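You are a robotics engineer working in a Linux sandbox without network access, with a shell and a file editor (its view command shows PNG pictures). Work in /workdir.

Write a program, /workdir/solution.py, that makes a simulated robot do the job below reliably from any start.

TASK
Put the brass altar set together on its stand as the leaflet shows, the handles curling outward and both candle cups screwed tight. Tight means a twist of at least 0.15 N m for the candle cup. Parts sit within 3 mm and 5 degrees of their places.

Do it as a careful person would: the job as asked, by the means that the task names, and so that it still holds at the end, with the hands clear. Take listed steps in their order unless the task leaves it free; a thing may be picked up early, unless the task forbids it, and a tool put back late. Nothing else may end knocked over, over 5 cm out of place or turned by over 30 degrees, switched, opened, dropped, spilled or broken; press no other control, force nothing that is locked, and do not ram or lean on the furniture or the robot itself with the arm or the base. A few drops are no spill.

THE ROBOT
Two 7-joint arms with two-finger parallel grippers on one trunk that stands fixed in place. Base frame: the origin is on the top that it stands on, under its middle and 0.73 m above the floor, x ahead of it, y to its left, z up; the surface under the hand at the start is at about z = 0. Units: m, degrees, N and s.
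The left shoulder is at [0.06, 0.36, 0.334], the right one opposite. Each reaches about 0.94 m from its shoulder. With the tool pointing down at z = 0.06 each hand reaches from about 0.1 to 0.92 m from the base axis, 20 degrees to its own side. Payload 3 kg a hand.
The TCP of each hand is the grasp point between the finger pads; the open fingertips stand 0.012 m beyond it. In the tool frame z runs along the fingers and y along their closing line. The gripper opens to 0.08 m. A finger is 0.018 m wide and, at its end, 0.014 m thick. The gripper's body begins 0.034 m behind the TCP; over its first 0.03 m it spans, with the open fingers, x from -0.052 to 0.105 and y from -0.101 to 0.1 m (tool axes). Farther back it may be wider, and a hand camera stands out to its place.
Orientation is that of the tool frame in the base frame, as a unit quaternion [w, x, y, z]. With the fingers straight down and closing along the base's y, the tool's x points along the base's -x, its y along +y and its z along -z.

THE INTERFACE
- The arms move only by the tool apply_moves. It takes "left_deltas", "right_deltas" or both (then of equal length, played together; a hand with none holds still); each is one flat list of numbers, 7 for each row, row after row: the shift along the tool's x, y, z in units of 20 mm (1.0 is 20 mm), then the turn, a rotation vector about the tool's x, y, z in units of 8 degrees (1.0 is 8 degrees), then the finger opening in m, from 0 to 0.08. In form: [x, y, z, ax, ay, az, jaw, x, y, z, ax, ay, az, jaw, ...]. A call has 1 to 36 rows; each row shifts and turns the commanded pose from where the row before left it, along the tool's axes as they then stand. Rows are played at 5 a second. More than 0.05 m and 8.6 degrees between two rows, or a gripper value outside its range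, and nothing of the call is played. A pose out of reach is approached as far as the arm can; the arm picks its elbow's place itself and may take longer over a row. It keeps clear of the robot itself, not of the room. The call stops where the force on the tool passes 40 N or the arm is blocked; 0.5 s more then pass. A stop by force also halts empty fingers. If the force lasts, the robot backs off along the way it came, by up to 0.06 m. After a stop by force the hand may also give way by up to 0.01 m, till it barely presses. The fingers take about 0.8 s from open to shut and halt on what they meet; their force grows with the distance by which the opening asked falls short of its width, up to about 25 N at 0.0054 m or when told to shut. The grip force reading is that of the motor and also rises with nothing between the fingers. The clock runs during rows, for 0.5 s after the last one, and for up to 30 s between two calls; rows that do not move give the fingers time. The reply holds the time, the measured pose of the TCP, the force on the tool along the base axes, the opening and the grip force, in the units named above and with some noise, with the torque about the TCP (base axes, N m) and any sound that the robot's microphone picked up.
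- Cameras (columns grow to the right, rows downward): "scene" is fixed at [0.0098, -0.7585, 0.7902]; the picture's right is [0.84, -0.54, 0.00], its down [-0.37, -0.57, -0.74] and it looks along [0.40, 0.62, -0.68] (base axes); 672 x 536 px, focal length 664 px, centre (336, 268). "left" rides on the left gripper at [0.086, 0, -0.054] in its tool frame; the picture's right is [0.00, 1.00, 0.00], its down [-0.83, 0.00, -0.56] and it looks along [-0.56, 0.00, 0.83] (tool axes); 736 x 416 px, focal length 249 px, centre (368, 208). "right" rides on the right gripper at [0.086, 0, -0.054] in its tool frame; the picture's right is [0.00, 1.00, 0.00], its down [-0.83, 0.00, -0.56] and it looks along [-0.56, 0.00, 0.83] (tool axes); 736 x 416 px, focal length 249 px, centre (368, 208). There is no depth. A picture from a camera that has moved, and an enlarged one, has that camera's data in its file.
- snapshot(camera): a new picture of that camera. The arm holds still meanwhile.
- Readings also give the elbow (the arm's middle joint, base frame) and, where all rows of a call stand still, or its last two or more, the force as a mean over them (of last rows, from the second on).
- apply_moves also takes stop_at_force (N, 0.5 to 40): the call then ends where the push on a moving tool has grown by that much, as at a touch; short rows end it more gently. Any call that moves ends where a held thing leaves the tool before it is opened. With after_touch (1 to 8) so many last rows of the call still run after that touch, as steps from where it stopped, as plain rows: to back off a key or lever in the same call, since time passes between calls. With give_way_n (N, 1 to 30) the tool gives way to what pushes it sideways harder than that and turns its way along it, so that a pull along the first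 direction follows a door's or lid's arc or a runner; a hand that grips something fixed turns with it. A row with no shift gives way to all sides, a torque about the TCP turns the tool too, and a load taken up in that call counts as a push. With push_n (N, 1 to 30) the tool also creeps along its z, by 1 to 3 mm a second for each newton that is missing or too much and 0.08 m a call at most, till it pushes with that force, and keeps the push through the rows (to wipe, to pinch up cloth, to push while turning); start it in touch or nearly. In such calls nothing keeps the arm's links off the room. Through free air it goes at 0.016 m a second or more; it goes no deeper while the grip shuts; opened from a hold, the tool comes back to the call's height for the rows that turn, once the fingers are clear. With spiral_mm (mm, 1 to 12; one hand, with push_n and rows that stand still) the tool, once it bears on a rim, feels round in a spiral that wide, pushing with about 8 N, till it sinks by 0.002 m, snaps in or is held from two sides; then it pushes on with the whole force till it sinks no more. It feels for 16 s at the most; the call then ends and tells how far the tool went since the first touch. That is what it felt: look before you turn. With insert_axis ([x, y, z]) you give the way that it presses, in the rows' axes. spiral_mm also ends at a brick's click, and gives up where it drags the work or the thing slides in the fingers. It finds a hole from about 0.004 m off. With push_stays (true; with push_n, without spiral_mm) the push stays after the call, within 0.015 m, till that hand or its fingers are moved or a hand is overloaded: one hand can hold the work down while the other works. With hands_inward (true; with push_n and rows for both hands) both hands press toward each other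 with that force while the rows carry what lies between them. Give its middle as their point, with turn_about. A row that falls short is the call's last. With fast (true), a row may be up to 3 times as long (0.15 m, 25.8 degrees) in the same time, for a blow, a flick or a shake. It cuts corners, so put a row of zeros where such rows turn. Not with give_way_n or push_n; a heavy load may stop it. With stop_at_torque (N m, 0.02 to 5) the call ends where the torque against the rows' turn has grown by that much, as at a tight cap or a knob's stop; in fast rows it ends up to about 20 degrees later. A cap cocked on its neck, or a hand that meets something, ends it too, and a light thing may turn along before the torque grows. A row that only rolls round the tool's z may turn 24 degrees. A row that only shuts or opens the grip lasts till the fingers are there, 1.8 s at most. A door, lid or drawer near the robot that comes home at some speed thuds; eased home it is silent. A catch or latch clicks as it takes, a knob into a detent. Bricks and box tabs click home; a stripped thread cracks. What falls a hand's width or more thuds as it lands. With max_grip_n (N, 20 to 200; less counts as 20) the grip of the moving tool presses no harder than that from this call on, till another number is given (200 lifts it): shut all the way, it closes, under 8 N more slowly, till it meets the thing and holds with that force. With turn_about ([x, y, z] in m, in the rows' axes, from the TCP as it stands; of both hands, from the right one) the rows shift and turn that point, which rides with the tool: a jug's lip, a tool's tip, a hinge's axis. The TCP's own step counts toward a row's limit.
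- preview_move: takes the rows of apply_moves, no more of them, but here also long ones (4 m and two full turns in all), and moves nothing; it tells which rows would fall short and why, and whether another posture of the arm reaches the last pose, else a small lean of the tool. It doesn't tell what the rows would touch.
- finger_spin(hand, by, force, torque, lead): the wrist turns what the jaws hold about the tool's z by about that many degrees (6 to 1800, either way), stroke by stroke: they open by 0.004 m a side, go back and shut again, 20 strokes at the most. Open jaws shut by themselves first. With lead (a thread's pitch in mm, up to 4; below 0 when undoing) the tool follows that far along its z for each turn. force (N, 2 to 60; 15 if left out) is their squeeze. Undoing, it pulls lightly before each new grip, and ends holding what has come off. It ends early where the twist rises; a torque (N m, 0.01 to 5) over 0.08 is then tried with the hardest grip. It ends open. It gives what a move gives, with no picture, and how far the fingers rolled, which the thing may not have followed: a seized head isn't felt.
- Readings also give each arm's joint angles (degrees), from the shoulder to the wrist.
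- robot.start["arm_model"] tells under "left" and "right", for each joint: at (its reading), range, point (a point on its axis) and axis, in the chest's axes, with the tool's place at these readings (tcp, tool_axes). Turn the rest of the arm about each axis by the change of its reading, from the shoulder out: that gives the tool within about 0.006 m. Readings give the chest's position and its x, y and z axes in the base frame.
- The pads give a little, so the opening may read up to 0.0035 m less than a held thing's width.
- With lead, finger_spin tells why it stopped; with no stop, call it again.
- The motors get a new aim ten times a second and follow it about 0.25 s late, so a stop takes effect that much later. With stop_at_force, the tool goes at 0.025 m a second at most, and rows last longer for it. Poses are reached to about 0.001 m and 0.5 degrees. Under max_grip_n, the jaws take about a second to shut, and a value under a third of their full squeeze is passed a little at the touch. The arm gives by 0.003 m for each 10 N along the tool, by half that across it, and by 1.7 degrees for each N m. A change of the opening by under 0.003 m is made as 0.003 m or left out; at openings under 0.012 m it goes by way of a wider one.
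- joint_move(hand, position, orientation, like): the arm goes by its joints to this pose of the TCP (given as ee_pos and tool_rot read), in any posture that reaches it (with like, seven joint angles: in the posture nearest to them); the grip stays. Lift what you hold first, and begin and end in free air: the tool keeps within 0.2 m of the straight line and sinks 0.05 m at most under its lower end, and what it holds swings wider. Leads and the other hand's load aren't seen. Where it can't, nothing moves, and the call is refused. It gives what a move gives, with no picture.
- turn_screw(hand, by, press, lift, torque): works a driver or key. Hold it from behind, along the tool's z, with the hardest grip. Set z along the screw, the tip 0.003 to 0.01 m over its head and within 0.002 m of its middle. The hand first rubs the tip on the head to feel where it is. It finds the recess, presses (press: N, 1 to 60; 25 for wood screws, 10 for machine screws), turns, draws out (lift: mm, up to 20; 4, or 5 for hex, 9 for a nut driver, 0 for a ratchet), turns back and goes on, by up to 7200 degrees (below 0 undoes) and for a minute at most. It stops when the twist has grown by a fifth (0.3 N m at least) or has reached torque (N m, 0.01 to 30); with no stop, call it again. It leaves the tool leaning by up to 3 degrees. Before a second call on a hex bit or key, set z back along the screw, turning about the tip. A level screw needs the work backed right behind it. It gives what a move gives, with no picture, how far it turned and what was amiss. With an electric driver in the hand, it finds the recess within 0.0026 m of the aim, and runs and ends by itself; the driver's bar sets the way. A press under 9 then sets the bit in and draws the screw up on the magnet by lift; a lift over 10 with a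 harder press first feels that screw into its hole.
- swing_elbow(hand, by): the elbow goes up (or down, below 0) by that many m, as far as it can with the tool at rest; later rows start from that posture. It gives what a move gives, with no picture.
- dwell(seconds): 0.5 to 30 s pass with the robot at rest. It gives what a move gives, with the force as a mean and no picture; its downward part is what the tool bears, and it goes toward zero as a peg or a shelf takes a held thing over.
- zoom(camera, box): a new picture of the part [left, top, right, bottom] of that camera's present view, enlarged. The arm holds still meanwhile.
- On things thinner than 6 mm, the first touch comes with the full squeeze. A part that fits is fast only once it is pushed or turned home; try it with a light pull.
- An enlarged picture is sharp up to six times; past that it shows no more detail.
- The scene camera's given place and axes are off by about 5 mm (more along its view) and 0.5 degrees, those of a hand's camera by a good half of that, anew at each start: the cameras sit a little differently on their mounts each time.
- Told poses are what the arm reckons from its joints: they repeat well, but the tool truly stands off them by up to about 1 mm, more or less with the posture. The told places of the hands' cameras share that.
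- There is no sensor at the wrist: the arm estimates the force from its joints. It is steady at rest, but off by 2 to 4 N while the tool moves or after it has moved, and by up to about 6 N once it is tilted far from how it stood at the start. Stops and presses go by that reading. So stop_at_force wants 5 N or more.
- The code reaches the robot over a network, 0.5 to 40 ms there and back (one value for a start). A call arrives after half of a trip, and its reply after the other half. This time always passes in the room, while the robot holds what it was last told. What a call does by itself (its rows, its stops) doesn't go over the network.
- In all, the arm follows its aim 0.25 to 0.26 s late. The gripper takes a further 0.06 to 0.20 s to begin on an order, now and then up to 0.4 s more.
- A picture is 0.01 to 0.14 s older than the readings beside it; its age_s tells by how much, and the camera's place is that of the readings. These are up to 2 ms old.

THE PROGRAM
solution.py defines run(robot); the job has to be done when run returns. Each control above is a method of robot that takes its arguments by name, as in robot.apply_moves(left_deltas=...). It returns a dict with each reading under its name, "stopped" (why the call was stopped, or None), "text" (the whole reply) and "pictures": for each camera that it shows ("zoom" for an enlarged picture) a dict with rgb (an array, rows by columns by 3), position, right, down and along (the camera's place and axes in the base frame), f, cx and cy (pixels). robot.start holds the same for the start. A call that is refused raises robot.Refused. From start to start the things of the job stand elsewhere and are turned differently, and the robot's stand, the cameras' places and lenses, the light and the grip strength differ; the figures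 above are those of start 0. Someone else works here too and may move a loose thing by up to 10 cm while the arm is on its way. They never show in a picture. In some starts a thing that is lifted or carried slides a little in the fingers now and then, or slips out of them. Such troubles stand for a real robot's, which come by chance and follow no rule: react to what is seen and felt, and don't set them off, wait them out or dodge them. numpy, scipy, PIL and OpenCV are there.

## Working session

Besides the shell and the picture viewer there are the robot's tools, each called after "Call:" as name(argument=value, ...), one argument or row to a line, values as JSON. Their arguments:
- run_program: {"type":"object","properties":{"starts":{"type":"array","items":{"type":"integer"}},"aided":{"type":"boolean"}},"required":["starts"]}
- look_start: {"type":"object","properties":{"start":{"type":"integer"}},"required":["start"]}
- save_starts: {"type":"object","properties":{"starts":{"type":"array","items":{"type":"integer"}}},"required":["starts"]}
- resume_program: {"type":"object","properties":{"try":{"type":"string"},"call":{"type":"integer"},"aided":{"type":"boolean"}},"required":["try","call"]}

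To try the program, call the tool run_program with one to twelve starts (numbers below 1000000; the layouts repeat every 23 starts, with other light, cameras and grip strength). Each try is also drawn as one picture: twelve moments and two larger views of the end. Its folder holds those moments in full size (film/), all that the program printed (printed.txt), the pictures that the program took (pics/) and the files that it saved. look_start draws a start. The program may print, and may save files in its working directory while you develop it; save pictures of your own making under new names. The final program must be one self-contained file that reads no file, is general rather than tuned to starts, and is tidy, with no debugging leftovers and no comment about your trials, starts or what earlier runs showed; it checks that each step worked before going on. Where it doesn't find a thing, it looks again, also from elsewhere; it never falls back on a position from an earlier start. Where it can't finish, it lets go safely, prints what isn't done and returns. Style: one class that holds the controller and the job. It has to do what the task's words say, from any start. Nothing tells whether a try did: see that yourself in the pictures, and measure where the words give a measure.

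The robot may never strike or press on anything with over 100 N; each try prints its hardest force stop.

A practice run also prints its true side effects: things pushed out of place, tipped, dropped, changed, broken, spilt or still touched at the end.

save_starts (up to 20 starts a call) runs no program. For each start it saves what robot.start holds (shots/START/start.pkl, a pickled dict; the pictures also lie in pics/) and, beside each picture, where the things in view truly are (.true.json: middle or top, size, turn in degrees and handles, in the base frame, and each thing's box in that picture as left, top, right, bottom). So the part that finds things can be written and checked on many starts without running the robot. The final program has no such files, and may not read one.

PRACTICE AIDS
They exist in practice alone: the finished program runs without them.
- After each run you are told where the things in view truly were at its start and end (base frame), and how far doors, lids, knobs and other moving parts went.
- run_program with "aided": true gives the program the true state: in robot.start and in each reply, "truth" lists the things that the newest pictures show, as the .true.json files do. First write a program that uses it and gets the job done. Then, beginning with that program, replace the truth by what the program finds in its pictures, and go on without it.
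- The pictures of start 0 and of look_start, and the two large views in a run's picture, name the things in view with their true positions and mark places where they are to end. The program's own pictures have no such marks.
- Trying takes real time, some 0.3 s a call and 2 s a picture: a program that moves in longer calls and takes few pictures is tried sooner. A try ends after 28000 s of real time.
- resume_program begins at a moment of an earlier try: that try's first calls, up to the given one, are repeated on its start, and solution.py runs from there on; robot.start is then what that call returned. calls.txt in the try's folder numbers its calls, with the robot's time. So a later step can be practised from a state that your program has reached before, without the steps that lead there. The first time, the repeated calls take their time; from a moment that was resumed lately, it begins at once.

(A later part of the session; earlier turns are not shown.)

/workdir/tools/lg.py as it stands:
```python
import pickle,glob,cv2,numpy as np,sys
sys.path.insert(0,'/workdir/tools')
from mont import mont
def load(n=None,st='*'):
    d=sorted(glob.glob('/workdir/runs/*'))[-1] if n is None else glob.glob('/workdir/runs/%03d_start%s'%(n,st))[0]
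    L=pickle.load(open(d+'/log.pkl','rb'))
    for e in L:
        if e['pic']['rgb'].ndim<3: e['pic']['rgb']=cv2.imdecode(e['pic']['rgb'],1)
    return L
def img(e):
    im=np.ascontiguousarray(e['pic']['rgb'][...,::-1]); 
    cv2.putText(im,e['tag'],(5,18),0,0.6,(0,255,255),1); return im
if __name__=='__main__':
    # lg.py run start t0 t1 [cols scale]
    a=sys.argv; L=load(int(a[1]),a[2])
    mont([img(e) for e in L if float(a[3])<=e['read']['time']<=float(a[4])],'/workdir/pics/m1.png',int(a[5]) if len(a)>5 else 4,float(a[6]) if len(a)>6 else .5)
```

```bash
cd /workdir && cat src/50_find.py
```

```text
    # ------------------------------------------------------------ finding things

    @staticmethod
    def grid(centre, half, step):
        """Points of a level grid about a centre; its rows run along y and its columns along x."""
        xs, ys = (step * np.arange(-round(h / step), round(h / step) + 1) for h in half)
        return centre + np.stack(np.broadcast_arrays(xs[None], ys[:, None], 0.0), -1)

    def flatten(self, view, image, grid, hidden):
        """An image laid onto a grid, and where on the grid it is not hidden."""
        pixels = self.project(view, grid)[0]
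        return self.sample(image, pixels), self.sample(hidden, pixels, 255) < 64

    def find_board(self, views):
        """The pose of the felt board, whose origin is the stand's usual place on it, or None."""
        grid = self.grid((0.4, 0, BOARD), (0.35, 0.8), 0.002)
        votes = np.zeros((2, *grid.shape[:2]))
        for view in views:
            felt, seen = self.flatten(view, (view["red"] < -0.08).astype(np.float32), grid, self.cover(view, [], 1.0))
            votes += felt * seen, seen
        felt = ndimage.binary_opening(votes[0] > 0.5 * votes[1] + 0.01, iterations=2)
        labels, count = ndimage.label(felt)
        if not count:
            return None
        points = grid[labels == 1 + np.bincount(labels[felt] - 1).argmax()][:, :2]
        centre, size, angle = cv2.minAreaRect(points.astype(np.float32))
        if np.abs(np.sort(size) - (0.309, 0.86)).max() > 0.025:
            return None
        return shift(*centre, BOARD) @ turn(Z, (angle + 45) % 90 - 45) @ shift(-0.0345, 0, 0)

    def find_leaflet(self, views):
        """The pose of the leaflet that leans behind the board, from the bright edges of its face."""
        usual = self.board @ shift(0.305, 0, -BOARD)
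        face = self.grid((0.15, 0, 0), (0.08, 0.36), 0.002)
        steps = np.zeros(len(face))
        for view in views:
            light, seen = self.flatten(view, np.log(view["rgb"][..., 2] + 20), carry(usual @ FACE, face),
                                       self.cover(view, [], 1.0))
            step = ndimage.correlate1d(np.where(seen, light, np.nan), [-1, -1, -1, 0, 1, 1, 1], axis=0)
            steps += np.nan_to_num(step).sum(1)
        width = round(0.42 / 0.002)
        offset = face[(steps[:-width] - steps[width:]).argmax(), 0, 1] + 0.21
        return usual @ shift(0, offset, 0)

    @staticmethod
    def colour(view, kind):
        """How much each pixel looks like a part of this kind, from 0 to 1."""
        if kind == "candle":
            return np.clip((view["red"] - 0.33) / 0.15, 0, 1)
        return np.clip((view["yellow"] - 0.002 * np.maximum(view["rgb"][..., 2] - 70, 0) - 0.27) / 0.2, 0, 1)

    @staticmethod
    def hits(view, frame, low, high):
        """The mask of the pixels that look at a rectangle in the x-y plane of a frame."""
        camera = inverse(frame) @ view["pose"]
        rows, columns = np.indices(view["red"].shape, np.float32)
        rays = np.dstack([columns - view["centre"][0], rows - view["centre"][1], np.full_like(rows, view["f"])])
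        rays = rays @ camera[:3, :3].T
        reach = -camera[2, 3] / (rays[..., 2:] + 1e-9)
        points = camera[:2, 3] + rays[..., :2] * reach
        return ((points > low) & (points < high) & (reach > 0)).all(2)

    def blind(self, view, known):
        """The mask of where a view can't show a loose part: off the table, at known things and behind the robot."""
        mask = self.cover(view, known, 1.0)
        mask[~self.hits(view, self.board @ shift(0, 0, -BOARD), *TABLE)] = 255
        mask[self.hits(view, self.leaflet["pose"] @ FACE, (0, -0.21), (0.31, 0.21))] = 255
        return cv2.dilate(mask, np.ones((5, 5), np.uint8))

    def spots(self, views, kinds):
        """Points on the table at which the views agree on the colour of these kinds, the largest patch first."""
        level = self.grid((0.08, 0, 0), (0.31, 0.59), 0.003)
        grid = carry(self.board, np.array([level + z * Z for z in (-0.008, 0.003, 0.015, 0.03, 0.045)]))
        votes = np.zeros((2, *grid.shape[:3]))
        for view in views:
            tint = cv2.dilate(np.max([self.colour(view, kind) for kind in kinds], 0), np.ones((3, 3), np.uint8))
            tint, seen = self.flatten(view, tint, grid.reshape(-1, *level.shape[1:]), view["blind"])
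            votes += np.reshape([tint * seen, seen], votes.shape)
        filled = (votes[0] > 0.75 * votes[1]) & (votes[1] > 1.5)
        labels, count = ndimage.label(filled.any(0), np.ones((3, 3)))
        patches = sorted((grid[filled & (labels == i + 1)] for i in range(count)), key=len, reverse=True)
        return [patch.mean(0) for patch in patches if len(patch) > 12]

    def best_views(self, views, point, most=5):
        """The sharpest views of a point that look at it from different sides."""
        rated = []
        for view in views:
            pixels, depth = self.project(view, self.grid(point, (0.02, 0.02), 0.01))
            clear = (self.sample(view["blind"], pixels, 255) < 64).mean()
            if clear > 0.5:
                rated.append((depth.mean() / view["f"] / clear, unit(view["pose"][:3, 3] - point), view))
        chosen = []
        for _, side, view in sorted(rated, key=lambda entry: entry[0]):
            if side[2] > 0.4 and all(side @ other < 0.965 for other, _ in chosen):
                chosen.append((side, view))
        return [view for _, view in chosen[:most]]

    def guesses(self, kind, point, views, reach):
        """For each way to turn a part: how well its silhouette suits the views near a point, and at which pose."""
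        step, solid = 0.0015, SOLIDS[kind]
        half = round((1.3 * np.linalg.norm(solid["half"]) + 0.012) / step)
        span = round(reach / step)
        places = self.grid(np.r_[point[:2], BOARD - 0.001], [span * step] * 2, step)
        barred = np.zeros((3, *places.shape[:2]), bool)
        barred[0] = outside("board", carry(inverse(self.board), places)) > 0.025
        barred[1] = (np.abs(carry(inverse(self.board), places)[..., :2] - (0.04, 0)) < (0.135, 0.405)).all(2)
        barred[2] = kind == "stand" or outside("plinth", carry(inverse(self.stand["pose"]), places)) > 0.01
        levels = {}
        found = []
        for turned in attitudes(kind):
            centred = turned @ shift(-solid["middle"])
            height = round(BOARD - lowest(kind, centred) + (PROFILES[kind][0][1] / 1000 if kind == "stand" else 0), 3)
            centre = np.r_[point[:2], height]
            if height not in levels:
                grid = self.grid(centre, [(half + span) * step] * 2, step)
                flats = [self.flatten(view, self.colour(view, kind), grid, view["blind"]) for view in views]
                levels[height] = [((2 * tint - 1) * seen).astype(np.float32) for tint, seen in flats]
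            scores = np.zeros((3, 2 * span + 1, 2 * span + 1))
            for view, flat in zip(views, levels[height]):
                eye = view["pose"][:3, 3] - centre
                shadow = np.zeros((2 * half + 1,) * 2, np.uint8)
                for piece in SHAPES[kind]:
                    corners = carry(centred, piece[::2] if len(piece) > 8 else piece)
                    cast = eye[:2] + (corners[:, :2] - eye[:2]) * eye[2] / np.maximum(eye[2] - corners[:, 2:], 0.02)
                    cv2.fillConvexPoly(shadow, cv2.convexHull((8 * (cast / step + half)).astype(np.int32)), 1, shift=3)
                score = cv2.matchTemplate(flat, shadow.astype(np.float32), cv2.TM_CCORR) * unit(eye)[2]
                for i, drop in enumerate((0, BOARD, -PLINTH)):
                    scores[i] += ndimage.shift(score, -eye[1::-1] * drop / eye[2] / step, order=0)
            scores[barred] = -np.inf
            i, row, column = np.unravel_index(scores.argmax(), scores.shape)
            place = centre + (step * (column - span), step * (row - span), (0, -BOARD, PLINTH)[i])
            found.append((scores.max(), kind, shift(place) @ centred))
        return sorted(found, key=lambda guess: -guess[0])

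    def filling(self, kind, pose, views):
        """The area of a part's silhouettes that has its colour, and the area that should have it, in m2."""
        areas = np.zeros(2)
        for view in views:
            inside = (self.paint(view, kind, pose) > 0) & (view["blind"] == 0)
            pixel_size = self.project(view, pose[:3, 3])[1] / view["f"]
            areas += np.array([self.colour(view, kind)[inside].sum(), inside.sum()]) * pixel_size ** 2
        return areas

    def trial(self, kind, pose, views):
        """The fit of a guess, with the share of its silhouettes that has its colour and what it is worth."""
        prepared = self.prepare(views, dict(kind=kind, pose=pose, hand=None))
        found = self.fit(kind, pose, prepared, (0.004, 0.004, 0.004, 15, 15, 15), reach=0.004)
        found = self.fit(kind, found["pose"], prepared, (0.003, 0.003, 0.003, 10, 10, 10), reach=0.002)
        filled, whole = self.filling(kind, found["pose"], views)
        self.tried.append((-(2 * filled - whole) * (0.3 + found["match"]), "%s%.0f %.0f/%.2f" % (kind, lean(found["pose"]), (2 * filled - whole) * 1e6 / 2.25, found["match"])))
        return dict(found, kind=kind, fill=filled / (whole + 1e-9), worth=(2 * filled - whole) * (0.3 + found["match"]))

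    def identify(self, kinds, point, views, reach=0.035, expected=()):
        """The part that best explains what the views show at a point, with the measures of its fit."""
        guesses = [guess for kind in kinds for guess in self.guesses(kind, point, views, reach)[:4]]
        guesses.sort(key=lambda guess: -guess[0])
        self.tried = []
        fits = [self.trial(kind, pose, views) for i, (score, kind, pose) in enumerate(guesses[:7])
                if not i or score > 0.7 * guesses[0][0]]
        fits += [self.trial(thing["kind"], thing["pose"], views) for thing in expected]
        best = max(fits, key=lambda found: found["worth"])
        if best["match"] < 0.5 < best["fill"] or best["kind"] == "censer" and lean(best["pose"]) > 15:
            middle = SOLIDS[best["kind"]]["middle"]
            fits += [self.trial(best["kind"], best["pose"] @ about(middle, turn(axis, angle)), views)
                     for axis in (X, Y, Z) for angle in (-20, 20)]
        self.tried = [text for _, text in sorted(self.tried)]
        return max(fits, key=lambda found: found["worth"])

    def visit(self, hand, point, bearing, dip, distance):
        """Brings a camera to look at a point about so; tells whether it got there."""
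        ways = [(turned, steeper, farther, roll) for turned in (0, 20, -20, 40, -40) for steeper in (0, 12)
                for farther in (0, 0.06) for roll in (0, 180)]
        goals = [self.aim(point, bearing + turned, min(90, dip + steeper), distance + farther, roll)
                 for turned, steeper, farther, roll in ways]
        return self.work_with(hand) and self.reach(hand, goals, np.abs(ways) @ (0.015, 0.03, 6, 0)) is not None

    def close_views(self, point, size, dips=(88, 52, 52), hands=None, turned=0):
        """Enlarged views of a point from several sides."""
        views = []
        hands = hands or sorted(HANDS, key=lambda hand: np.linalg.norm(self.arms[hand]["points"][0] - point)
                                - 0.35 * (hand == self.working))
        for hand in hands:
            first = heading(point - self.arms[hand]["points"][0]) + turned + self.rng.uniform(-15, 15)
            for bearing in first + np.array([0, 55, -55, 180, 120, -120]):
                if len(views) < len(dips) and self.visit(hand, point, bearing, dips[len(views)], 0.24):
                    views.append(self.photo(hand, [point], size))
        return views

    def find_room(self):
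        """Finds the board from high above, and so what stands around it."""
        self.add("mast", np.eye(4))
        unknown = self.add("unknown", shift(0.35, 0, 0.3))
        for hand in HANDS:
            self.slide(hand, shift(0, 0, max(0.02, 0.42 - self.tool(hand)[2, 3])) @ self.tool(hand), stride=0.04)
        views = []
        for x, dip in ((0.38, 88), (0.3, 70), (0.48, 70)):
            for hand, y in (("left", 0.08), ("left", 0.42), ("right", -0.08), ("right", -0.42)):
                if self.visit(hand, (x, y, 0), 0, dip, 0.46):
                    views.append(self.photo(hand))
            self.board = self.find_board(views)
            if self.board is not None:
                self.add("board", self.board)
                self.add("furniture", self.board)
                self.leaflet = self.add("leaflet", self.find_leaflet(views))
                unknown["pose"] = self.board @ shift(-0.05, 0, 0.15)
                return views
        return None

    def find_stand(self, views):
        """The pose of the stand near the board's middle, or None."""
        point = self.board[:3, 3] + 0.04 * Z
        for view in views:
            view["blind"] = self.blind(view, [])
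        views = self.best_views(views, point)
        found = self.identify(["stand"], point, views, reach=0.12) if views else None
        return tidy("stand", found["pose"]) if found and found["fill"] > 0.6 else None

    def calibrate(self, hand):
        """Measures how a camera sits on its hand from views of the stand; gives the wide views taken meanwhile."""
        wide, close = [], []
        for bearing, dip in ((0, 88), (180, 55), (0, 50), (90, 55), (-90, 55)):
            if self.visit(hand, self.stand["pose"][:3, 3] + 0.04 * Z, bearing, dip, 0.28):
                wide.append(self.photo(hand))
                close.append(self.photo(hand, self.skin(self.stand), 0.03))
        found = self.fit("stand", self.stand["pose"], self.prepare(close, self.stand), (0.01, 0.01, 0.003, 0.3, 0.3, 3),
                         reach=0.006, calibrate=True)
        self.note("calibrated", hand, len(close), "%.2f" % found["match"], found["pose"][:3, 3], found["mount"][:3, 3] * 1000)
        if len(close) < 3 or found["match"] < 0.65:
            return None
        self.mount[hand] = self.mount[hand] @ found["mount"]
        self.move_stand(tidy("stand", found["pose"]) @ inverse(self.stand["pose"]))
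        return wide

    def side_views(self, hand, turned=0):
        """Wide views of the table on a hand's side of the stand."""
        side = 1 if hand == "left" else -1
        point = carry(self.board, np.array([(0.08, side * 0.36, 0.02)]))[0]
        return [self.photo(hand) for bearing, dip in ((0, 88), (0, 55), (side * 90, 55), (180, 60))
                if self.visit(hand, point, bearing + turned, dip, 0.32)]

    def survey(self):
        """Finds the board, the stand and the parts; tells whether the first two were found."""
        views = self.find_room()
        if views is None:
            return False
        for hand in ("right", "left"):
            for attempt in range(3):
                if attempt or self.stand is None:
                    self.relocate_stand(views if not attempt else None)
                wide = self.calibrate(hand) if self.stand else None
                if wide:
                    break
            else:
                return False
            views += wide + self.side_views(hand)
        self.things = [thing for thing in self.things if thing["kind"] != "unknown"]
        self.take_stock(views)
        return True

    def move_stand(self, move):
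        """Moves the stand and all that sits on it in the robot's picture of the room."""
        for thing in (self.stand, self.stand["holder"], *(thing for thing in self.things if thing["side"] is not None)):
            thing["pose"] = move @ thing["pose"]

    def relocate_stand(self, views=None):
        """Finds the stand, from new views unless some are given."""
        point = self.board[:3, 3] + 0.04 * Z
        views = views or [self.photo(self.working) for bearing, dip in ((0, 88), (0, 60), (180, 65))
                          if self.visit(self.working, point, bearing + self.rng.uniform(-30, 30), dip, 0.4)]
        pose = self.find_stand(views)
        if pose is not None and self.stand is None:
            self.stand = self.add("stand", pose)
        elif pose is not None:
            self.move_stand(pose @ inverse(self.stand["pose"]))

    def missing(self):
        return [kind for kind, count in PARTS.items() if sum(thing["kind"] == kind for thing in self.things) < count]

    def take_stock(self, views):
        """Notes the missing parts that wide views show, and looks more closely at those that aren't clear."""
        for view in views:
            view.update(pose=view["tool"] @ self.mount[view["hand"]])
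            view.update(blind=self.blind(view, self.things))
        for family in (["candle"], [kind for kind in PARTS if kind != "candle"]):
            kinds = [kind for kind in family if kind in self.missing()]
            done = []
            while kinds and len(done) < 14:
                points = [point for point in self.spots(views, kinds) if self.best_views(views, point)
                          and all(np.linalg.norm(point - other) > 0.02 for other in done)]
                if not points:
                    break
                done.append(points[0])
                chosen = self.best_views(views, points[0])
                found = self.identify(kinds, points[0], chosen)
                self.note("spot", points[0].round(3), found["kind"], "%.2f %.2f" % (found["match"], found["fill"]), len(chosen), *self.tried[:3])
                thing = self.add(found["kind"], tidy(found["kind"], found["pose"]))
                thing["doubtful"] = found["match"] < 0.4 or len(chosen) < 3
                for view in views:
                    view["blind"] |= cv2.dilate(self.paint(view, thing["kind"], thing["pose"]), np.ones((5, 5), np.uint8))
        self.settle_doubts()
        for kind, count in PARTS.items():
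            if sum(thing["kind"] == kind for thing in self.things) > count:
                for thing in self.loose(kind):
                    self.inspect(thing)

    def settle_doubts(self):
        for thing in self.loose(*PARTS):
            if thing["doubtful"]:
                self.inspect(thing)

    def loose(self, *kinds):
        return [thing for thing in self.things if thing["kind"] in kinds and thing["side"] is None and not thing["hand"]]

    def search(self):
        """Looks over the table for the parts that are missing, again and from elsewhere if need be."""
        for turned in (0, 45, -45):
            views = []
            for hand in sorted(HANDS, key=lambda hand: hand != self.working):
                if self.missing():
                    views += [self.photo(hand) for bearing, dip in ((0, 88), (0, 60), (180, 60))
                              if self.visit(hand, self.board[:3, 3] + 0.05 * X, bearing + turned, dip, 0.38)]
                    views += self.side_views(hand, turned)
                    self.audit(views)
                    self.settle_doubts()
                    self.take_stock(views)

    def audit(self, views):
        """Casts doubt on the loose parts that views don't show in their places; tells whether there were any."""
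        fixed = [thing for thing in self.things if thing["kind"] in WOODEN or thing["side"] is not None or thing["hand"]]
        views = [dict(view, blind=self.blind(view, fixed)) for view in views]
        for thing in self.loose(*PARTS):
            filled, whole = self.filling(thing["kind"], thing["pose"], self.best_views(views, self.middle(thing), 3))
            if whole > 2e-4 and filled < 0.25 * whole:
                self.note("gone", thing["kind"], self.middle(thing), filled / whole)
                thing["doubtful"] = True
        return any(thing["doubtful"] for thing in self.things)

    def inspect(self, thing):
        """Looks closely at a loose part and notes it anew; gives it, or None where no part is seen there."""
        thing["doubtful"] = True
        kinds = [kind for kind, count in PARTS.items() if (kind == "candle") == (thing["kind"] == "candle")
                 and sum(other["kind"] == kind and other["side"] is not None for other in self.things) < count]
        point, views, found = self.middle(thing), [], dict(match=0, fill=0)
        for turned in (0, 90, -90):
            size = 0.1 if turned or thing["kind"] == "censer" else 0.07
            views = views[-3:] + self.close_views(point, size, turned=turned)
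            for view in views:
                view["blind"] = self.blind(view, self.others(thing, thing["holder"]))
            if len(views) > 1:
                found = self.identify(kinds, point, views, expected=[thing])
                self.note("inspect", thing["kind"], point.round(3), len(views), found["kind"], "%.2f %.2f" % (found["match"], found["fill"]), found["pose"][:3, 3], "lean %.1f" % lean(found["pose"]), *self.tried[:3])
                if found["match"] > 0.5 or found["fill"] < 0.4:
                    break
                point = self.middle(found)
        self.forget(thing)
        if found["match"] < 0.3 or found["fill"] < 0.6:
            return None
        return self.add(found["kind"], tidy(found["kind"], found["pose"]))
```

```bash
cd /workdir && cat src/60_handle.py
```

```text
    # ------------------------------------------------------------ choosing grips

    def stances(self, thing, tools, widths, rise, hands=HANDS):
        """For tool poses at which a part is taken or let go: the opening, and for each hand a cost and a posture.

        The hand must be free to leave such a pose backward, and upward by the rise. The cost is infinite where it
        is not.
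        """
        penalty = np.full(len(tools), np.inf)
        openings = np.zeros(len(tools))
        ways = [tools @ shift(0, 0, share * STANDOFF[2, 3]) for share in (0, 0.33, 0.67, 1)]
        ways += [shift(0, 0, share * rise) @ tools for share in (0.33, 0.67, 1)]
        for slack, extra in ((0.018, 0.0), (0.01, 0.7), (0.006, 2.0)):
            for width in np.unique(widths):
                balls = hand_balls(min(OPEN, width + slack))
                balls[FINGER_BALLS:, 3] += 0.003
                some = np.flatnonzero((widths == width) & (tools[:, 2, 2] < 0.1) & (penalty > extra))
                gap = np.full(len(some), 0.04)
                for way in ways:
                    if len(some):
                        gap = np.minimum(gap, self.gaps(carry(way[some], balls[:, :3]), balls[:, 3], [thing]))
                        some, gap = some[gap > 0.0008], gap[gap > 0.0008]
                cost = extra + 1.5 * np.clip(1 - gap / 0.008, 0, 1) ** 2
                some, cost = some[cost < penalty[some]], cost[cost < penalty[some]]
                penalty[some], openings[some] = cost, min(OPEN, width + slack)
        found = dict(openings=openings)
        for hand in hands:
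            costs, best = np.full(len(tools), np.inf), np.zeros((len(tools), 7))
            found[hand] = costs, best
            wrists = np.linalg.norm(tools[:, :3, 3] - 0.2 * tools[:, :3, 2] - self.arms[hand]["points"][1], axis=1)
            some = np.flatnonzero(np.isfinite(penalty) & (wrists < 0.85))
            index, joints = self.postures(hand, tools[some]) if len(some) else ([], [])
            if not len(index):
                continue
            index = some[index]
            cost = penalty[index]
            for way, weight in ((ways[0], 1.0), (ways[3], 0.25), (ways[-1], 0.25)):
                near, reached = self.solve(hand, way[index], joints, rounds=6)
                gap = self.link_gaps(hand, near, alone=True)
                cost = cost + weight * (self.strain(hand, near) + 2 * np.clip(1 - gap / 0.04, 0, 1))
                cost[~reached | (gap < 0.01)] = np.inf
            order = np.argsort(-cost)
            costs[index[order]], best[index[order]] = cost[order], joints[order]
        return found

    def station(self, thing, pose, rise, wanted):
        """A place where a part is taken or put down, with the stances of the wanted ones of its grips there."""
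        grips = GRIPS[thing["kind"]]
        tools = pose @ grips["tools"]
        tools[~wanted, :3, :3] = np.eye(3)
        return dict(self.stances(thing, tools, grips["widths"], rise), pose=pose)

    def best_grips(self, kind, start, end, any_heading):
        """The costs, hands and numbers of the grips that serve best to bring a part from one station to another."""
        grips = GRIPS[kind]
        styles = np.unique(grips["styles"], return_inverse=True)[1]
        ranked = []
        for hand in HANDS:
            after = end[hand][0]
            if any_heading:
                after = ndimage.minimum(after, styles, np.arange(styles.max() + 1))[styles]
            total = start[hand][0] + after + grips["costs"] + 0.2 * (hand != self.working)
            ranked += [(total[i], hand, i) for i in np.argsort(total)[:3]]
        return sorted(ranked)

    def free_spots(self, thing, count):
        """Roomy points on the board, away from each other."""
        points = carry(self.board, self.grid((0.035, 0, 0), (0.11, 0.38), 0.02).reshape(-1, 3))
        room = np.full(len(points), 0.12)
        for other in self.others(thing):
            if other["kind"] not in ("board", "furniture", "leaflet", "mast", "stand"):
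                local = carry(inverse(other["pose"]), points + 0.01 * Z)
                room = np.minimum(room, outside(other["kind"], local))
        reach = np.min([np.linalg.norm((points - self.arms[hand]["points"][0])[:, :2], axis=1) for hand in HANDS], 0)
        worth = room + 0.3 * np.minimum(reach, 0.4) - 0.03 * np.linalg.norm(points - self.middle(thing), axis=1)
        worth[room < np.linalg.norm(SOLIDS[thing["kind"]]["half"][:2]) + 0.015] = -np.inf
        spots = []
        while len(spots) < count and np.isfinite(worth.max()):
            spots.append(points[worth.argmax()])
            worth[np.linalg.norm(points - spots[-1], axis=1) < 0.07] = -np.inf
        return spots

    def rests(self, thing, tilt, count):
        """Poses in which a part can be left at a tilt on free spots."""
        kind = thing["kind"]
        turns = [turn(Z, angle) @ turn(Y, tilt) @ shift(-SOLIDS[kind]["middle"])
                 for angle in (range(0, 360, 45) if tilt else [0])]
        return [shift(spot - lowest(kind, turned) * Z) @ turned for spot in self.free_spots(thing, count)
                for turned in turns]

    def clearing(self, thing):
        """How far a part has to rise to be clear of what is around it."""
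        rises = np.array([0.06, 0.09, 0.12])
        gaps = self.gaps(self.skin(thing) + rises[:, None, None] * Z, np.zeros(1), [thing])
        return rises[(gaps > 0.012).argmax()]

    def plan(self, thing, seat):
        """The first leg of the easiest way to bring a part to its seat, with new grips on free spots if need be:
        the station where it is, the pose where that leg ends and the grips to try; or None."""
        kind = thing["kind"]
        grips = GRIPS[kind]
        rise = SEATS[kind][2] + 0.025
        for spare in (False, True):
            wanted = spare | ~grips["spare"]
            stations = [self.station(thing, thing["pose"], self.clearing(thing), wanted)]
            takes = np.isfinite(np.minimum(*(stations[0][hand][0] for hand in HANDS)))
            if not takes.any():
                continue
            wanted = ~grips["spare"] | np.isin(grips["styles"], grips["styles"][takes])
            end = self.station(thing, seat, rise, wanted)
            stages = [(0, 0, 4.5), *((tilt, 3, 20) for tilt in LAYING_TILTS[kind]), (0, 0, np.inf)]
            for tilt, count, enough in stages:
                stations += [self.station(thing, pose, 0.05, wanted) for pose in self.rests(thing, tilt, count)]
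                legs = np.array([[self.best_grips(kind, a, b, True)[0][0] + 2.5 for b in stations] for a in stations])
                costs = np.array([self.best_grips(kind, a, end, kind in ROUND)[0][0] for a in stations])
                direct = costs[0]
                for _ in range(2):
                    costs = np.minimum(costs, (legs + costs).min(1))
                self.note("plan", kind, spare, len(stations), "%.1f %.1f" % (direct, costs[0]))
                if costs[0] < enough:
                    after = end if direct <= costs[0] else stations[(legs[0] + costs).argmin()]
                    ranked = self.best_grips(kind, stations[0], after, kind in ROUND or after is not end)
                    return stations[0], after["pose"], [way[1:] for way in ranked if np.isfinite(way[0])]
        return None

    # ------------------------------------------------------------ taking and putting down

    def skin(self, thing):
        pose = self.tool(thing["hand"]) @ thing["grip"] if thing["hand"] else thing["pose"]
        return carry(pose, SOLIDS[thing["kind"]]["skin"])

    def measure(self, thing, views, doubt):
        """The fit of a thing that stands about where it is thought to."""
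        found = self.fit(thing["kind"], thing["pose"], self.prepare(views, thing), doubt)
        self.note("measure", thing["kind"], "%.2f" % found["match"], found["count"], (found["pose"] - thing["pose"])[:3, 3] * 1000, "%.1f" % apart(thing["pose"], found["pose"])[1])
        return found

    def measure_grip(self, thing, view):
        """Measures how a part sits in the fingers, also where it has slid or swung; tells whether it has stayed put."""
        views, pivot = self.prepare([view], thing), np.array([0, 0, 0.003])
        found = self.fit(thing["kind"], thing["grip"], views, (0.001, 0.001, 0.001, 0.5, 0.3, 0.5), pivot)
        steps = [np.eye(4)]
        if found["match"] < 0.7:
            steps += [shift(x, 0, z) for x in (-0.006, 0, 0.006) for z in (-0.006, 0, 0.006, 0.012)]
            steps += [about(pivot, turn(Y, angle)) for angle in (-60, -45, -30, -15, 15, 30, 45, 60)]
        for i, step in enumerate(steps):
            doubt = (0.003, 0.001, 0.003, 2, 8, 2) if i else (0.001, 0.001, 0.001, 1, 3, 1)
            other = self.fit(thing["kind"], step @ thing["grip"], views, doubt, pivot)
            if other["count"] > 35 and other["match"] > max(found["match"] + (0.1 if i else 0.04), 0.65):
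                found = other
        self.note("in hand", thing["kind"], "%.2f" % found["match"], found["count"], "foot", (found["pose"] - thing["grip"])[:3, 3] * 1000, Rotation.from_matrix((found["pose"] @ inverse(thing["grip"]))[:3, :3]).as_rotvec(degrees=True), "w", self.width(thing["hand"]))
        distance, angle = apart(thing["grip"], found["pose"])
        if found["match"] < 0.55 or found["count"] < 25:
            return True
        thing["grip"] = found["pose"]
        return distance < 0.006 and angle < 6

    def creep(self, hand, goal, offsets, force):
        """Nears a pose by way of offsets from it, making up for half of each miss; tells why it stopped."""
        start = self.tool(hand)
        for offset in offsets:
            station = shift(offset) @ goal
            stopped = self.slide(hand, station, stride=0.01, start=start, stop_at_force=force)
            if stopped:
                return stopped
            miss = inverse(station) @ self.tool(hand)
            self.miss = (self.tool(hand) - station)[:3, 3] * 1000
            start = station @ nudge(np.r_[miss[:3, 3], Rotation.from_matrix(miss[:3, :3]).as_rotvec()] / 2)
        return None

    def approach(self, thing, station, ways):
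        """Brings open fingers around a part; gives the hand and the number of its grip, or None."""
        for hand, number in ways:
            grip = GRIPS[thing["kind"]]["tools"][number]
            joints = self.solve(hand, (thing["pose"] @ grip @ STANDOFF)[None], [station[hand][1][number]])[0][0]
            if not self.work_with(hand):
                continue
            self.set_jaw(hand, max(station["openings"][number], self.jaw[hand]))
            if self.travel(hand, joints):
                break
        else:
            return None
        self.note("approach", thing["kind"], hand, GRIPS[thing["kind"]]["styles"][number], "open", station["openings"][number], "cost %.1f" % station[hand][0][number])
        self.set_jaw(hand, OPEN)
        found = self.measure(thing, [self.photo(hand, self.skin(thing))], (0.002, 0.002, 0.001, 0.7, 0.7, 2))
        if found["count"] > 25 and found["match"] < 0.45 or self.audit([self.photo(hand)]):
            return None
        if found["count"] > 25:
            thing["pose"] = found["pose"] if lean(thing["pose"]) else self.upright(thing, found["pose"])
        self.set_jaw(hand, station["openings"][number])
        goal = thing["pose"] @ grip
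        stopped = self.creep(hand, goal, STANDOFF[2, 3] * goal[:3, 2] * np.array([[0.45], [0.2], [0]]), 10)
        self.note("at grip", stopped, (inverse(goal) @ self.tool(hand))[:3, 3] * 1000)
        if apart(goal, self.tool(hand))[0] > 0.003:
            self.slide(hand, goal @ STANDOFF, stride=0.012)
            return None
        return hand, number

    def upright(self, thing, pose):
        """A pose with the place and the heading of the given one, and no lean."""
        middle = SOLIDS[thing["kind"]]["middle"]
        return shift(carry(pose, middle[None])[0]) @ turn(Z, heading(pose[:3, 0])) @ shift(-middle)

    def take(self, thing, station, ways):
        """Grips a part and lifts it; tells whether it is held."""
        rise = self.clearing(thing)
        chosen = self.approach(thing, station, ways)
        if chosen is None:
            return False
        hand, number = chosen
        width = GRIPS[thing["kind"]]["widths"][number]
        if not width - 0.007 < self.set_jaw(hand, 0) < width + 0.003 or self.width(hand) < 0.002:
            self.show(hand, "wrong width")
            self.set_jaw(hand, station["openings"][number])
            self.slide(hand, self.tool(hand) @ STANDOFF, stride=0.012)
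            return False
        thing.update(hand=hand, grip=inverse(self.tool(hand)) @ thing["pose"], holder=None)
        self.load[hand] = thing
        self.slide(hand, shift(0, 0, rise) @ self.tool(hand), stride=0.01)
        self.show(hand, "lifted")
        if self.holds(hand):
            self.measure_grip(thing, self.photo(hand, self.skin(thing)))
        return self.holds(hand)

    def holds(self, hand):
        """Tells whether the hand still has its part; one that has slipped out is forgotten."""
        if self.load[hand] is not None and self.width(hand) < 0.002:
            self.note("LOST", self.load[hand]["kind"])
            self.forget(self.load[hand])
            self.load[hand] = None
        return self.load[hand] is not None

    def carry_to(self, thing, goal, rise, any_heading):
        """Brings a held part over its place; gives the place as it is headed there and the opening to let go with."""
        hand = thing["hand"]
        aligned = heading(inverse(thing["grip"])[:3, 1]) - 90
        goals = np.array([goal @ turn(Z, angle - aligned) for angle in FINE] if any_heading else [goal])
        tools = goals @ inverse(thing["grip"])
        found = self.stances(thing, tools, np.full(len(tools), self.width(hand) + 0.002), rise, [hand])
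        costs, joints = found[hand]
        costs = costs + np.abs(joints - self.joints(hand)).sum(1) / 600
        self.note("carry", "%.1f" % costs.min())
        for i in np.argsort(costs)[:4]:
            above = self.solve(hand, (shift(0, 0, rise) @ tools[i])[None], [joints[i]])[0][0]
            if np.isfinite(costs[i]) and self.holds(hand) and self.travel(hand, above) and self.holds(hand):
                return goals[i], found["openings"][i]
        return None, None

    def let_go(self, thing, opening):
        hand = thing["hand"]
        thing.update(pose=self.tool(hand) @ thing["grip"], hand=None, grip=None)
        self.load[hand] = None
        self.set_jaw(hand, opening)
        self.slide(hand, self.tool(hand) @ STANDOFF, stride=0.012)

    def set_down(self, thing, pose):
        """Leaves a held part in a pose on the board; tells whether it did."""
        hand = thing["hand"]
        for _ in range(3):
            goal, opening = self.carry_to(thing, pose, 0.05, thing["kind"] in ROUND or not lean(pose))
            if goal is None:
                return False
            if self.measure_grip(thing, self.photo(hand, self.skin(thing))):
                tool = goal @ inverse(thing["grip"])
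                self.creep(hand, tool, np.outer((0.008, -0.004), Z), 7)
                self.show(hand, "set down %s" % ((self.tool(hand) - tool)[:3, 3] * 1000))
                if self.holds(hand):
                    self.let_go(thing, opening)
                    return True
        return False

    def put_aside(self, thing, first=()):
        """Leaves a held part on the board: as planned, else as it can, else right below the hand."""
        hand = thing["hand"]
        poses = [*first, *(pose for tilt in LAYING_TILTS[thing["kind"]] for pose in self.rests(thing, tilt, 4))]
        if not any(self.holds(hand) and self.set_down(thing, pose) for pose in poses) and self.holds(hand):
            self.slide(hand, shift(0, 0, -self.skin(thing)[:, 2].min()) @ self.tool(hand), stride=0.01, stop_at_force=7)
            self.let_go(thing, min(OPEN, self.width(hand) + 0.015))
```

```bash
cd /workdir && cat src/70_job.py src/99_run.py dev/common.py dev/full.py tools/off.py
```

```text
    # ------------------------------------------------------------ the job

    def seated(self, kind, side):
        """The part of a kind that sits in the middle or on that side, or None; the stand itself is there too."""
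        return next((thing for thing in self.things if thing["kind"] == kind and
                     (thing["side"] in (0, side) or kind == "stand")), None)

    def seat(self, kind, side):
        """The pose in which a part belongs."""
        base, height = SEATS[kind][:2]
        place = turn(Z, 90 - 90 * side) @ shift(0, EAR_Y, 0) if kind == "handle" else shift(0, side * ROD_Y, 0)
        return self.seated(base, side)["pose"] @ place @ shift(0, 0, height)

    def take_aim(self, thing, side):
        """Measures a held part and its seat in one picture; tells whether both are about where they were."""
        seat = self.seat(thing["kind"], side)
        marks = [self.seated(kind, side) for kind in SEATS[thing["kind"]][3]]
        points = self.skin(marks[0])
        points = points[np.linalg.norm((points - seat[:3, 3])[:, :2], axis=1) < (0.1 if side else 0.2)]
        view = self.photo(thing["hand"], np.r_[self.skin(thing), points])
        if not self.measure_grip(thing, view):
            return False
        unseen = True
        for mark in marks:
            found = self.measure(mark, [view], (0.002, 0.002, 0.001, 0.1, 0.1, 0.5))
            if found["count"] > 40 and found["match"] > 0.55:
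                pose = self.upright(mark, found["pose"])
                self.move_stand(pose @ inverse(mark["pose"]) if mark is self.stand else shift((pose - mark["pose"])[:3, 3]))
                mark["pose"] = pose
                return True
            unseen &= found["count"] <= 40
        if not unseen:
            self.relocate_stand()
        return unseen

    def push_home(self, thing, goal):
        """Lowers a held part into its seat, feeling round for the way in if it lands on a rim; tells whether it sits."""
        hand, depth = thing["hand"], SEATS[thing["kind"]][2]
        tool = goal @ inverse(thing["grip"])
        self.creep(hand, tool, np.outer(depth + np.array([0.015, 0.008, 0.003]), Z), 10)
        height, felt = self.tool(hand)[2, 3] - tool[2, 3], False
        for _ in range(6):
            start, before = self.tool(hand), height
            stopped = self.slide(hand, shift(0, 0, -0.007 - height) @ start, stride=0.004, stop_at_force=10)
            height = self.tool(hand)[2, 3] - tool[2, 3]
            self.show(hand, "pressed %s miss %s" % (((self.tool(hand) - tool)[:3, 3] * 1000).round(1), self.miss.round(1)))
            if not self.holds(hand) or height < 0.0025:
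                return self.holds(hand) and bool(stopped)
            if before - height < 0.001:
                if felt or height > depth + 0.006:
                    break
                self.play(hand, [np.zeros(6)] * 3, push_n=9, spiral_mm=2.5, insert_axis=(-start[2, :3]).tolist())
                self.show(hand, "spiral %s %s" % ((self.tool(hand) - tool)[:3, 3] * 1000, self.state["text"].split("]]")[-1].replace("\n", " ")))
                height, felt = self.tool(hand)[2, 3] - tool[2, 3], True
                if height < 0.0025:
                    return self.holds(hand)
        return False

    def put_on(self, thing, side):
        """Sets a held part on its seat and lets go; tells whether it did."""
        hand, kind = thing["hand"], thing["kind"]
        rise = SEATS[kind][2] + 0.025
        for _ in range(4):
            seat = self.seat(kind, side)
            goal, opening = self.carry_to(thing, seat, rise, kind in ROUND)
            if goal is None:
                return False
            if not self.take_aim(thing, side):
                continue
            goal = self.seat(kind, side) @ inverse(seat) @ goal
            if self.push_home(thing, goal):
                self.let_go(thing, opening)
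                return True
            above = (goal @ inverse(thing["grip"]) - self.tool(hand))[2, 3] + rise
            self.slide(hand, shift(0, 0, above) @ self.tool(hand), stride=0.01)
            if not self.holds(hand):
                return False
            self.hold_up(thing)
        return False

    def hold_up(self, thing):
        """Measures a held part over bare felt, where all of its outline shows."""
        hand = thing["hand"]
        over = self.tool(hand)
        goals = [shift(spot - over[:3, 3] + (0, 0, height)) @ over for spot in self.free_spots(thing, 3)
                 for height in (0.15, 0.22)]
        if goals and self.reach(hand, goals) is not None and self.holds(hand):
            self.measure_grip(thing, self.photo(hand, self.skin(thing)))

    def check_seat(self, thing, side):
        """Looks whether a part that was felt to sit is in its place, askew there or gone, and notes which."""
        kind, hand = thing["kind"], self.working
        seat = self.seat(kind, side)
        released = thing["pose"]
        thing.update(pose=seat, side=side)

        def in_place(pose):
            offset = (pose - seat)[:3, 3]
            return (np.linalg.norm(offset[:2]) < 0.004 and abs(offset[2]) < 0.0025
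                    and (lean(pose) if kind in ROUND else apart(pose, seat)[1]) < 5)

        found = self.measure(thing, [self.photo(hand, self.skin(thing))], (0.0015, 0.0015, 0.001, 1, 1, 2))
        if found["count"] < 60 or found["match"] < 0.65 or not in_place(found["pose"]):
            views = self.close_views(self.middle(thing), 0.07, (35, 45, 45), [hand])
            found = self.measure(thing, views, (0.0015, 0.0015, 0.001, 1, 1, 2))
            for view in views:
                view["blind"] = self.blind(view, self.others(thing))
            thing["doubtful"] = True
            self.tried = []
            rise = shift(0, 0, min(SEATS[kind][2], 0.015) / 2)
            askew = max((self.trial(kind, pose, views) for pose in (released, rise @ seat, rise @ rise @ seat)),
                        key=lambda other: other["match"])
            filled, whole = self.filling(kind, seat, views)
            thing["doubtful"] = False
            self.note("askew?", "%.2f" % askew["match"], (askew["pose"] - seat)[:3, 3] * 1000, "lean %.1f" % lean(askew["pose"]), "fill %.2f" % (filled / (whole + 1e-9)))
            if askew["match"] > max(0.55, found["match"] + 0.15) and not in_place(askew["pose"]):
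                thing.update(pose=askew["pose"], side=None)
            elif found["match"] < 0.45 and filled < 0.55 * whole:
                self.forget(thing)
                return False
        if thing["side"] is not None and found["match"] > 0.6 and in_place(found["pose"]):
            thing["pose"] = self.upright(thing, found["pose"])
        self.note("seat", kind, thing["side"], (thing["pose"] - seat)[:3, 3] * 1000, "lean %.1f" % lean(found["pose"]))
        return thing["side"] is not None

    def fit_part(self, kind, side):
        """Brings a part of this kind to its seat; tells whether it sits there."""
        for _ in range(12):
            if self.seated(kind, side):
                return True
            self.settle_doubts()
            if self.missing():
                self.search()
            seat = self.seat(kind, side)
            candidates = sorted(self.loose(kind), key=lambda thing: np.linalg.norm(self.middle(thing) - seat[:3, 3]))
            if not candidates:
                return False
            thing = self.inspect(candidates[0])
            if thing is None or thing["kind"] != kind or self.audit([self.photo(self.working)]):
                continue
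            way = self.plan(thing, seat)
            if way is None:
                return False
            station, pose, grips = way
            if not self.take(thing, station, grips):
                continue
            hand = thing["hand"]
            if pose is seat and self.put_on(thing, side):
                self.check_seat(thing, side)
            elif self.holds(hand):
                self.put_aside(thing, [] if pose is seat else [pose])
        return self.seated(kind, side) is not None

    def spin(self, hand, degrees):
        """Turns a cup with the fingers till it is tight or has turned so far; tells whether it came tight."""
        while abs(degrees) > 10:
            reply = self.call("finger_spin", hand=hand, by=float(np.clip(degrees, -1800, 1800)), force=15, torque=TWIST,
                              lead=float(np.copysign(PITCH, degrees)))
            self.show(hand, "spun %s " % reply.get("fingers rolled") + reply["text"].split("]]")[-1].replace("\n", " "))
            if reply["stopped"]:
                return "torque asked for" in reply["stopped"]
            degrees -= np.copysign(max(abs(reply.get("fingers rolled", degrees)), 90), degrees)
            if degrees * reply.get("fingers rolled", 0) < 0:
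                break
        return False

    def tighten(self, side):
        """Screws down the cup that stands on a rod; tells whether it is home and tight."""
        cup = self.seated("cup", side)
        home = self.stand["pose"] @ shift(0, side * ROD_Y, CUP_HOME)
        cocked = False
        for _ in range(3):
            station = self.station(cup, cup["pose"], 0.05, GRIPS["cup"]["styles"] == 0)
            ways = [way[1:] for way in self.best_grips("cup", station, station, False) if np.isfinite(way[0])]
            chosen = self.approach(cup, station, ways)
            if chosen is None:
                if self.check_seat(cup, side):
                    continue
                return False
            hand, number = chosen
            if cocked:
                self.spin(hand, -400)
            tight = self.spin(hand, 2800)
            self.set_jaw(hand, station["openings"][number])
            self.slide(hand, self.tool(hand) @ STANDOFF, stride=0.012)
            cup["pose"] = shift(0, 0, 0.0015) @ home
            views = self.close_views(self.middle(cup), 0.04, (20, 25), [hand])
            found = self.measure(cup, views, (0.002, 0.002, 0.003, 2, 2, 2))
            high = found["match"] > 0.6 and found["pose"][2, 3] > home[2, 3] + 0.002
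            if tight and not high:
                cup["pose"] = home
                return True
            cocked = tight
        return False

    def assemble(self, steps):
        """Works through the steps in their order, taking each off the list once it is done."""
        if not self.survey():
            return
        while steps:
            kind, side = steps[0]
            self.note("=======", kind, side)
            if not any(self.fit_part(kind, side) and (kind != "cup" or self.tighten(side)) for _ in range(2)):
                return
            steps.pop(0)

    def run(self):
        steps = [(kind, side) for kind, count in PARTS.items() for side in ((0,) if count == 1 else (1, -1))]
        try:
            self.assemble(steps)
        except self.robot.Refused as refusal:
            print("A move was refused:", refusal)
        for hand in HANDS:
            if self.holds(hand):
                self.put_aside(self.load[hand])
        for hand in HANDS:
            self.work_with(hand)
        names = [{1: "left ", 0: "", -1: "right "}[side] + kind for kind, side in steps]
        print("Not done: " + ", ".join(names) if names else "The altar set is assembled.")


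def run(robot):
    AltarSet(robot).run()

import pickle, time, builtins
_out=open('out.txt','w')
def P(*a,**k): builtins.print(*a,**k,file=_out,flush=True)
np.set_printoptions(precision=3,suppress=True,linewidth=200)
def dirn(az,el):
    a,e=np.radians([az,el]); return np.array([np.cos(a)*np.cos(e),np.sin(a)*np.cos(e),-np.sin(e)])
class Dev(AltarSet):
    def __init__(s,robot):
        s.snaps=[]; s.log=[]; s.tag=''; s.truth=robot.start.get('truth'); s.t0=time.time()
        pics=robot.start.setdefault('pictures',{})
        for h in HANDS:
            if h not in pics: pics[h]=robot.snapshot(camera=h)['pictures'][h]
        super().__init__(robot)
    def note(s,*a): s.tag=' '.join(map(str,a[:2]))[:20]; P('[%.0f %.0f]'%(s.state['time'],time.time()-s.t0),*a)
    def call(s,control,**k):
        s.snaps.append((s.state['time'],pickle.dumps({a:v for a,v in vars(s).items() if a not in('robot','state','log','snaps','t0','truth','arms','survey')})))
        r=super().call(control,**k)
        if r.get('truth'):
            s.truth=r['truth']
        if r.get('pictures'):
            for c,p in r['pictures'].items():
                s.log.append(dict(pic=dict(p,rgb=cv2.imencode('.jpg',p['rgb'],[1,95,cv2.IMWRITE_JPEG_SAMPLING_FACTOR,cv2.IMWRITE_JPEG_SAMPLING_FACTOR_444])[1]),cam=k.get('camera'),tag='%.0f %s'%(s.state['time'],s.tag),truth=r.get('truth'),read={a:v for a,v in s.state.items() if a not in('pictures','truth','text')}))
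        return r
    def show(s,h,tag=''):
        r=s.state; T=s.tool(h)
        s.note(tag,h,T[:3,3],'F',r[h+'_force'],'w',r[h+'_grip_width'],'q',s.joints(h).round(0).astype(int),(r['stopped'] or '')[:90])
    def true(s,name,side=0):
        c=[t for t in s.truth if name in t['name']]
        c.sort(key=lambda t:-side*t['centre'][1]); return c[0]
    def zoomat(s,h,Pt,size,tag=''):
        s.tag=tag
        d=carry(inverse(s.tool(h)@MOUNT),np.array([Pt]))[0]
        u=368+248.8*d[0]/d[2]; v=208+248.8*d[1]/d[2]; hh=min(248.8*size/d[2]/2,208); w=hh*736/416
        u=np.clip(u,w,736-w); v=np.clip(v,hh,416-hh)
        return s.call('zoom',camera=h,box=[int(u-w),int(v-hh),int(u+w),int(v+hh)])['pictures']['zoom']
    def snap(s,h,tag=''):
        s.tag=tag; return s.call('snapshot',camera=h)['pictures'][h]
    def aimed(s,Pt,az,el,dist,roll=0):
        d=dirn(az,el); r=dirn(az+90,0); C=shift(np.array(Pt)-d*dist); C[:3,:3]=np.c_[r,np.cross(d,r),d]
        return C@turn(Z,roll)@inverse(MOUNT)
    def restore(s,n):
        import glob
        S=pickle.load(open(glob.glob('/workdir/runs/%03d_*'%n)[0]+'/snaps.pkl','rb'))
        t,d=[x for x in S if x[0]<=s.state['time']+.02][-1]
        vars(s).update(pickle.loads(d)); s.note('restored',t)
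    def shot_truth(s,n):
        import json
        s.truth=[t for c in('scene','left','right') for t in json.load(open(f'/workdir/shots/{n%23}/pics/000_{c}.true.json'))['things'] if 'size' in t]
    def true_room(s):
        seen=set()
        for t in s.truth:
            k=kindof(t); key=(t['name'],tuple(t.get('centre',())))
            if key in seen: continue
            seen.add(key)
            if 'leaflet' in t['name']: s.leaflet=s.add('leaflet',shift(t['centre'][0],t['centre'][1],0)@turn(Z,t['yaw']+90))
            if not k: continue
            th=s.add(k,tpose(t))
            if k=='stand':
                s.stand=th; s.board=th['pose'].copy()
                for o in('board','furniture'): s.add(o,s.board)
        s.add('mast',np.eye(4))
    def of(s,kind,side=0):
        return max((t for t in s.things if t['kind']==kind),key=lambda t:side*t['pose'][1,3])
def kindof(t): return {k:k for k in('stand','censer','lid','stem','pan','cup','candle','handle')}.get(t['name'].split()[-1])
def tpose(t):
    k=kindof(t); c=np.array(t['centre'])
    H=dict(censer=.103,lid=.055,stem=.066,pan=.018,cup=.036,candle=.075,handle=.07,stand=.146)[k]
    if k=='stand': return shift(c[0],c[1],.012)
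    if k=='censer': R=turn(Z,t['yaw']+90) if t['tilt']<10 else turn(Y,t['tilt'])
    elif k=='handle': return shift(c)@turn(Z,t['yaw']-90)@shift(0,-.007,-.035)
    else: R=turn(Z,t['yaw'])@turn(Y,t['tilt'])
    return shift(c)@R@shift(0,0,-H/2)
def run(robot):
    b=Dev(robot)
    try: job(b)
    finally:
        pickle.dump(b.log,open('log.pkl','wb'))
        b.call('dwell',seconds=.5); pickle.dump(b.snaps,open('snaps.pkl','wb'))
def job(b):
    b.run()
    if b.truth:
        b.visit('left',b.stand['pose'][:3,3]+.1*Z,0,50,.35); b.photo('left')
        P('TRUTH',[(t['name'].split()[-1],t['centre'],t['tilt']) for t in b.truth if kindof(t)])
        b.work_with('right')
import sys,pickle,types,os,glob,time
sys.path.insert(0,'/workdir/tools')
from tab import truth
os.chdir('/tmp')
src=''.join(open(f).read() for f in sorted(glob.glob('/workdir/src/*.py')) if '99_' not in f)+open('/workdir/dev/common.py').read()
open('/tmp/offsrc.py','w').write(src)
exec(compile(src,'/tmp/offsrc.py','exec'))
def P(*a,**k): print(*a,**k)
def offline(s):
    d=pickle.load(open(f'/workdir/shots/{s%23}/start.pkl','rb')); d['truth']=[t for t in truth(s%23) if 'size' in t]
    return Dev(types.SimpleNamespace(start=d))
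from lg import load
from mont import mont
def mkview(b,e):
    b.state=e['read']; b.tag=e['tag']; return b.view_of(e['cam'],e['pic'])
def overlay(b,view,th,size=0.06,px=240):
    uv,d=b.project(view,b.middle(th)); k=px/(2*size*view['f']/d)
    M=np.array([[k,0,px/2-k*uv[0]],[0,k,px/2-k*uv[1]]])
    im=np.ascontiguousarray(view['rgb'][...,::-1]).clip(0,255).astype(np.uint8)
    if 'blind' in view: im[view['blind']>0]//=2
    im=cv2.warpAffine(im,M,(px,px),flags=cv2.INTER_CUBIC)
    v=b.prepare([view],th)[0]; p,n=b.outline(v,th['kind'],th['pose'])
    if len(p)<3: return im
    uv,d=b.project(v,carry(th['pose'],p)); o,c=b.edges(v,th['kind'],uv,n,3)
    for a,nn,oo,cc in zip(uv,n,o,c):
        f=lambda q:((M[:,:2]@q+M[:,2])*8).round().astype(int).tolist()
        cv2.circle(im,f(a),8,(255,255,0) if cc>.3 else (0,0,255),-1,cv2.LINE_AA,3)
        if cc>.3: cv2.line(im,f(a),f(a+nn*oo),(255,0,255),1,cv2.LINE_AA,3)
    return im
def replay(run,start,t):
    """Dev object in the state it had at robot time t, and the run's pictures"""
    b=offline(start); L=load(run,start)
    S=pickle.load(open(glob.glob('/workdir/runs/%03d_start%d'%(run,start))[0]+'/snaps.pkl','rb'))
    vars(b).update(pickle.loads([x for x in S if x[0]<=t][-1][1]))
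    for th in b.things: th.setdefault('doubtful',False)
    b.state=[e for e in L if e['read']['time']<=t+.6][-1]['read']
    return b,L
def between(b,L,t0,t1):
    st=b.state; V=[mkview(b,e) for e in L if t0<=e['read']['time']<=t1]; b.state=st; return V
```

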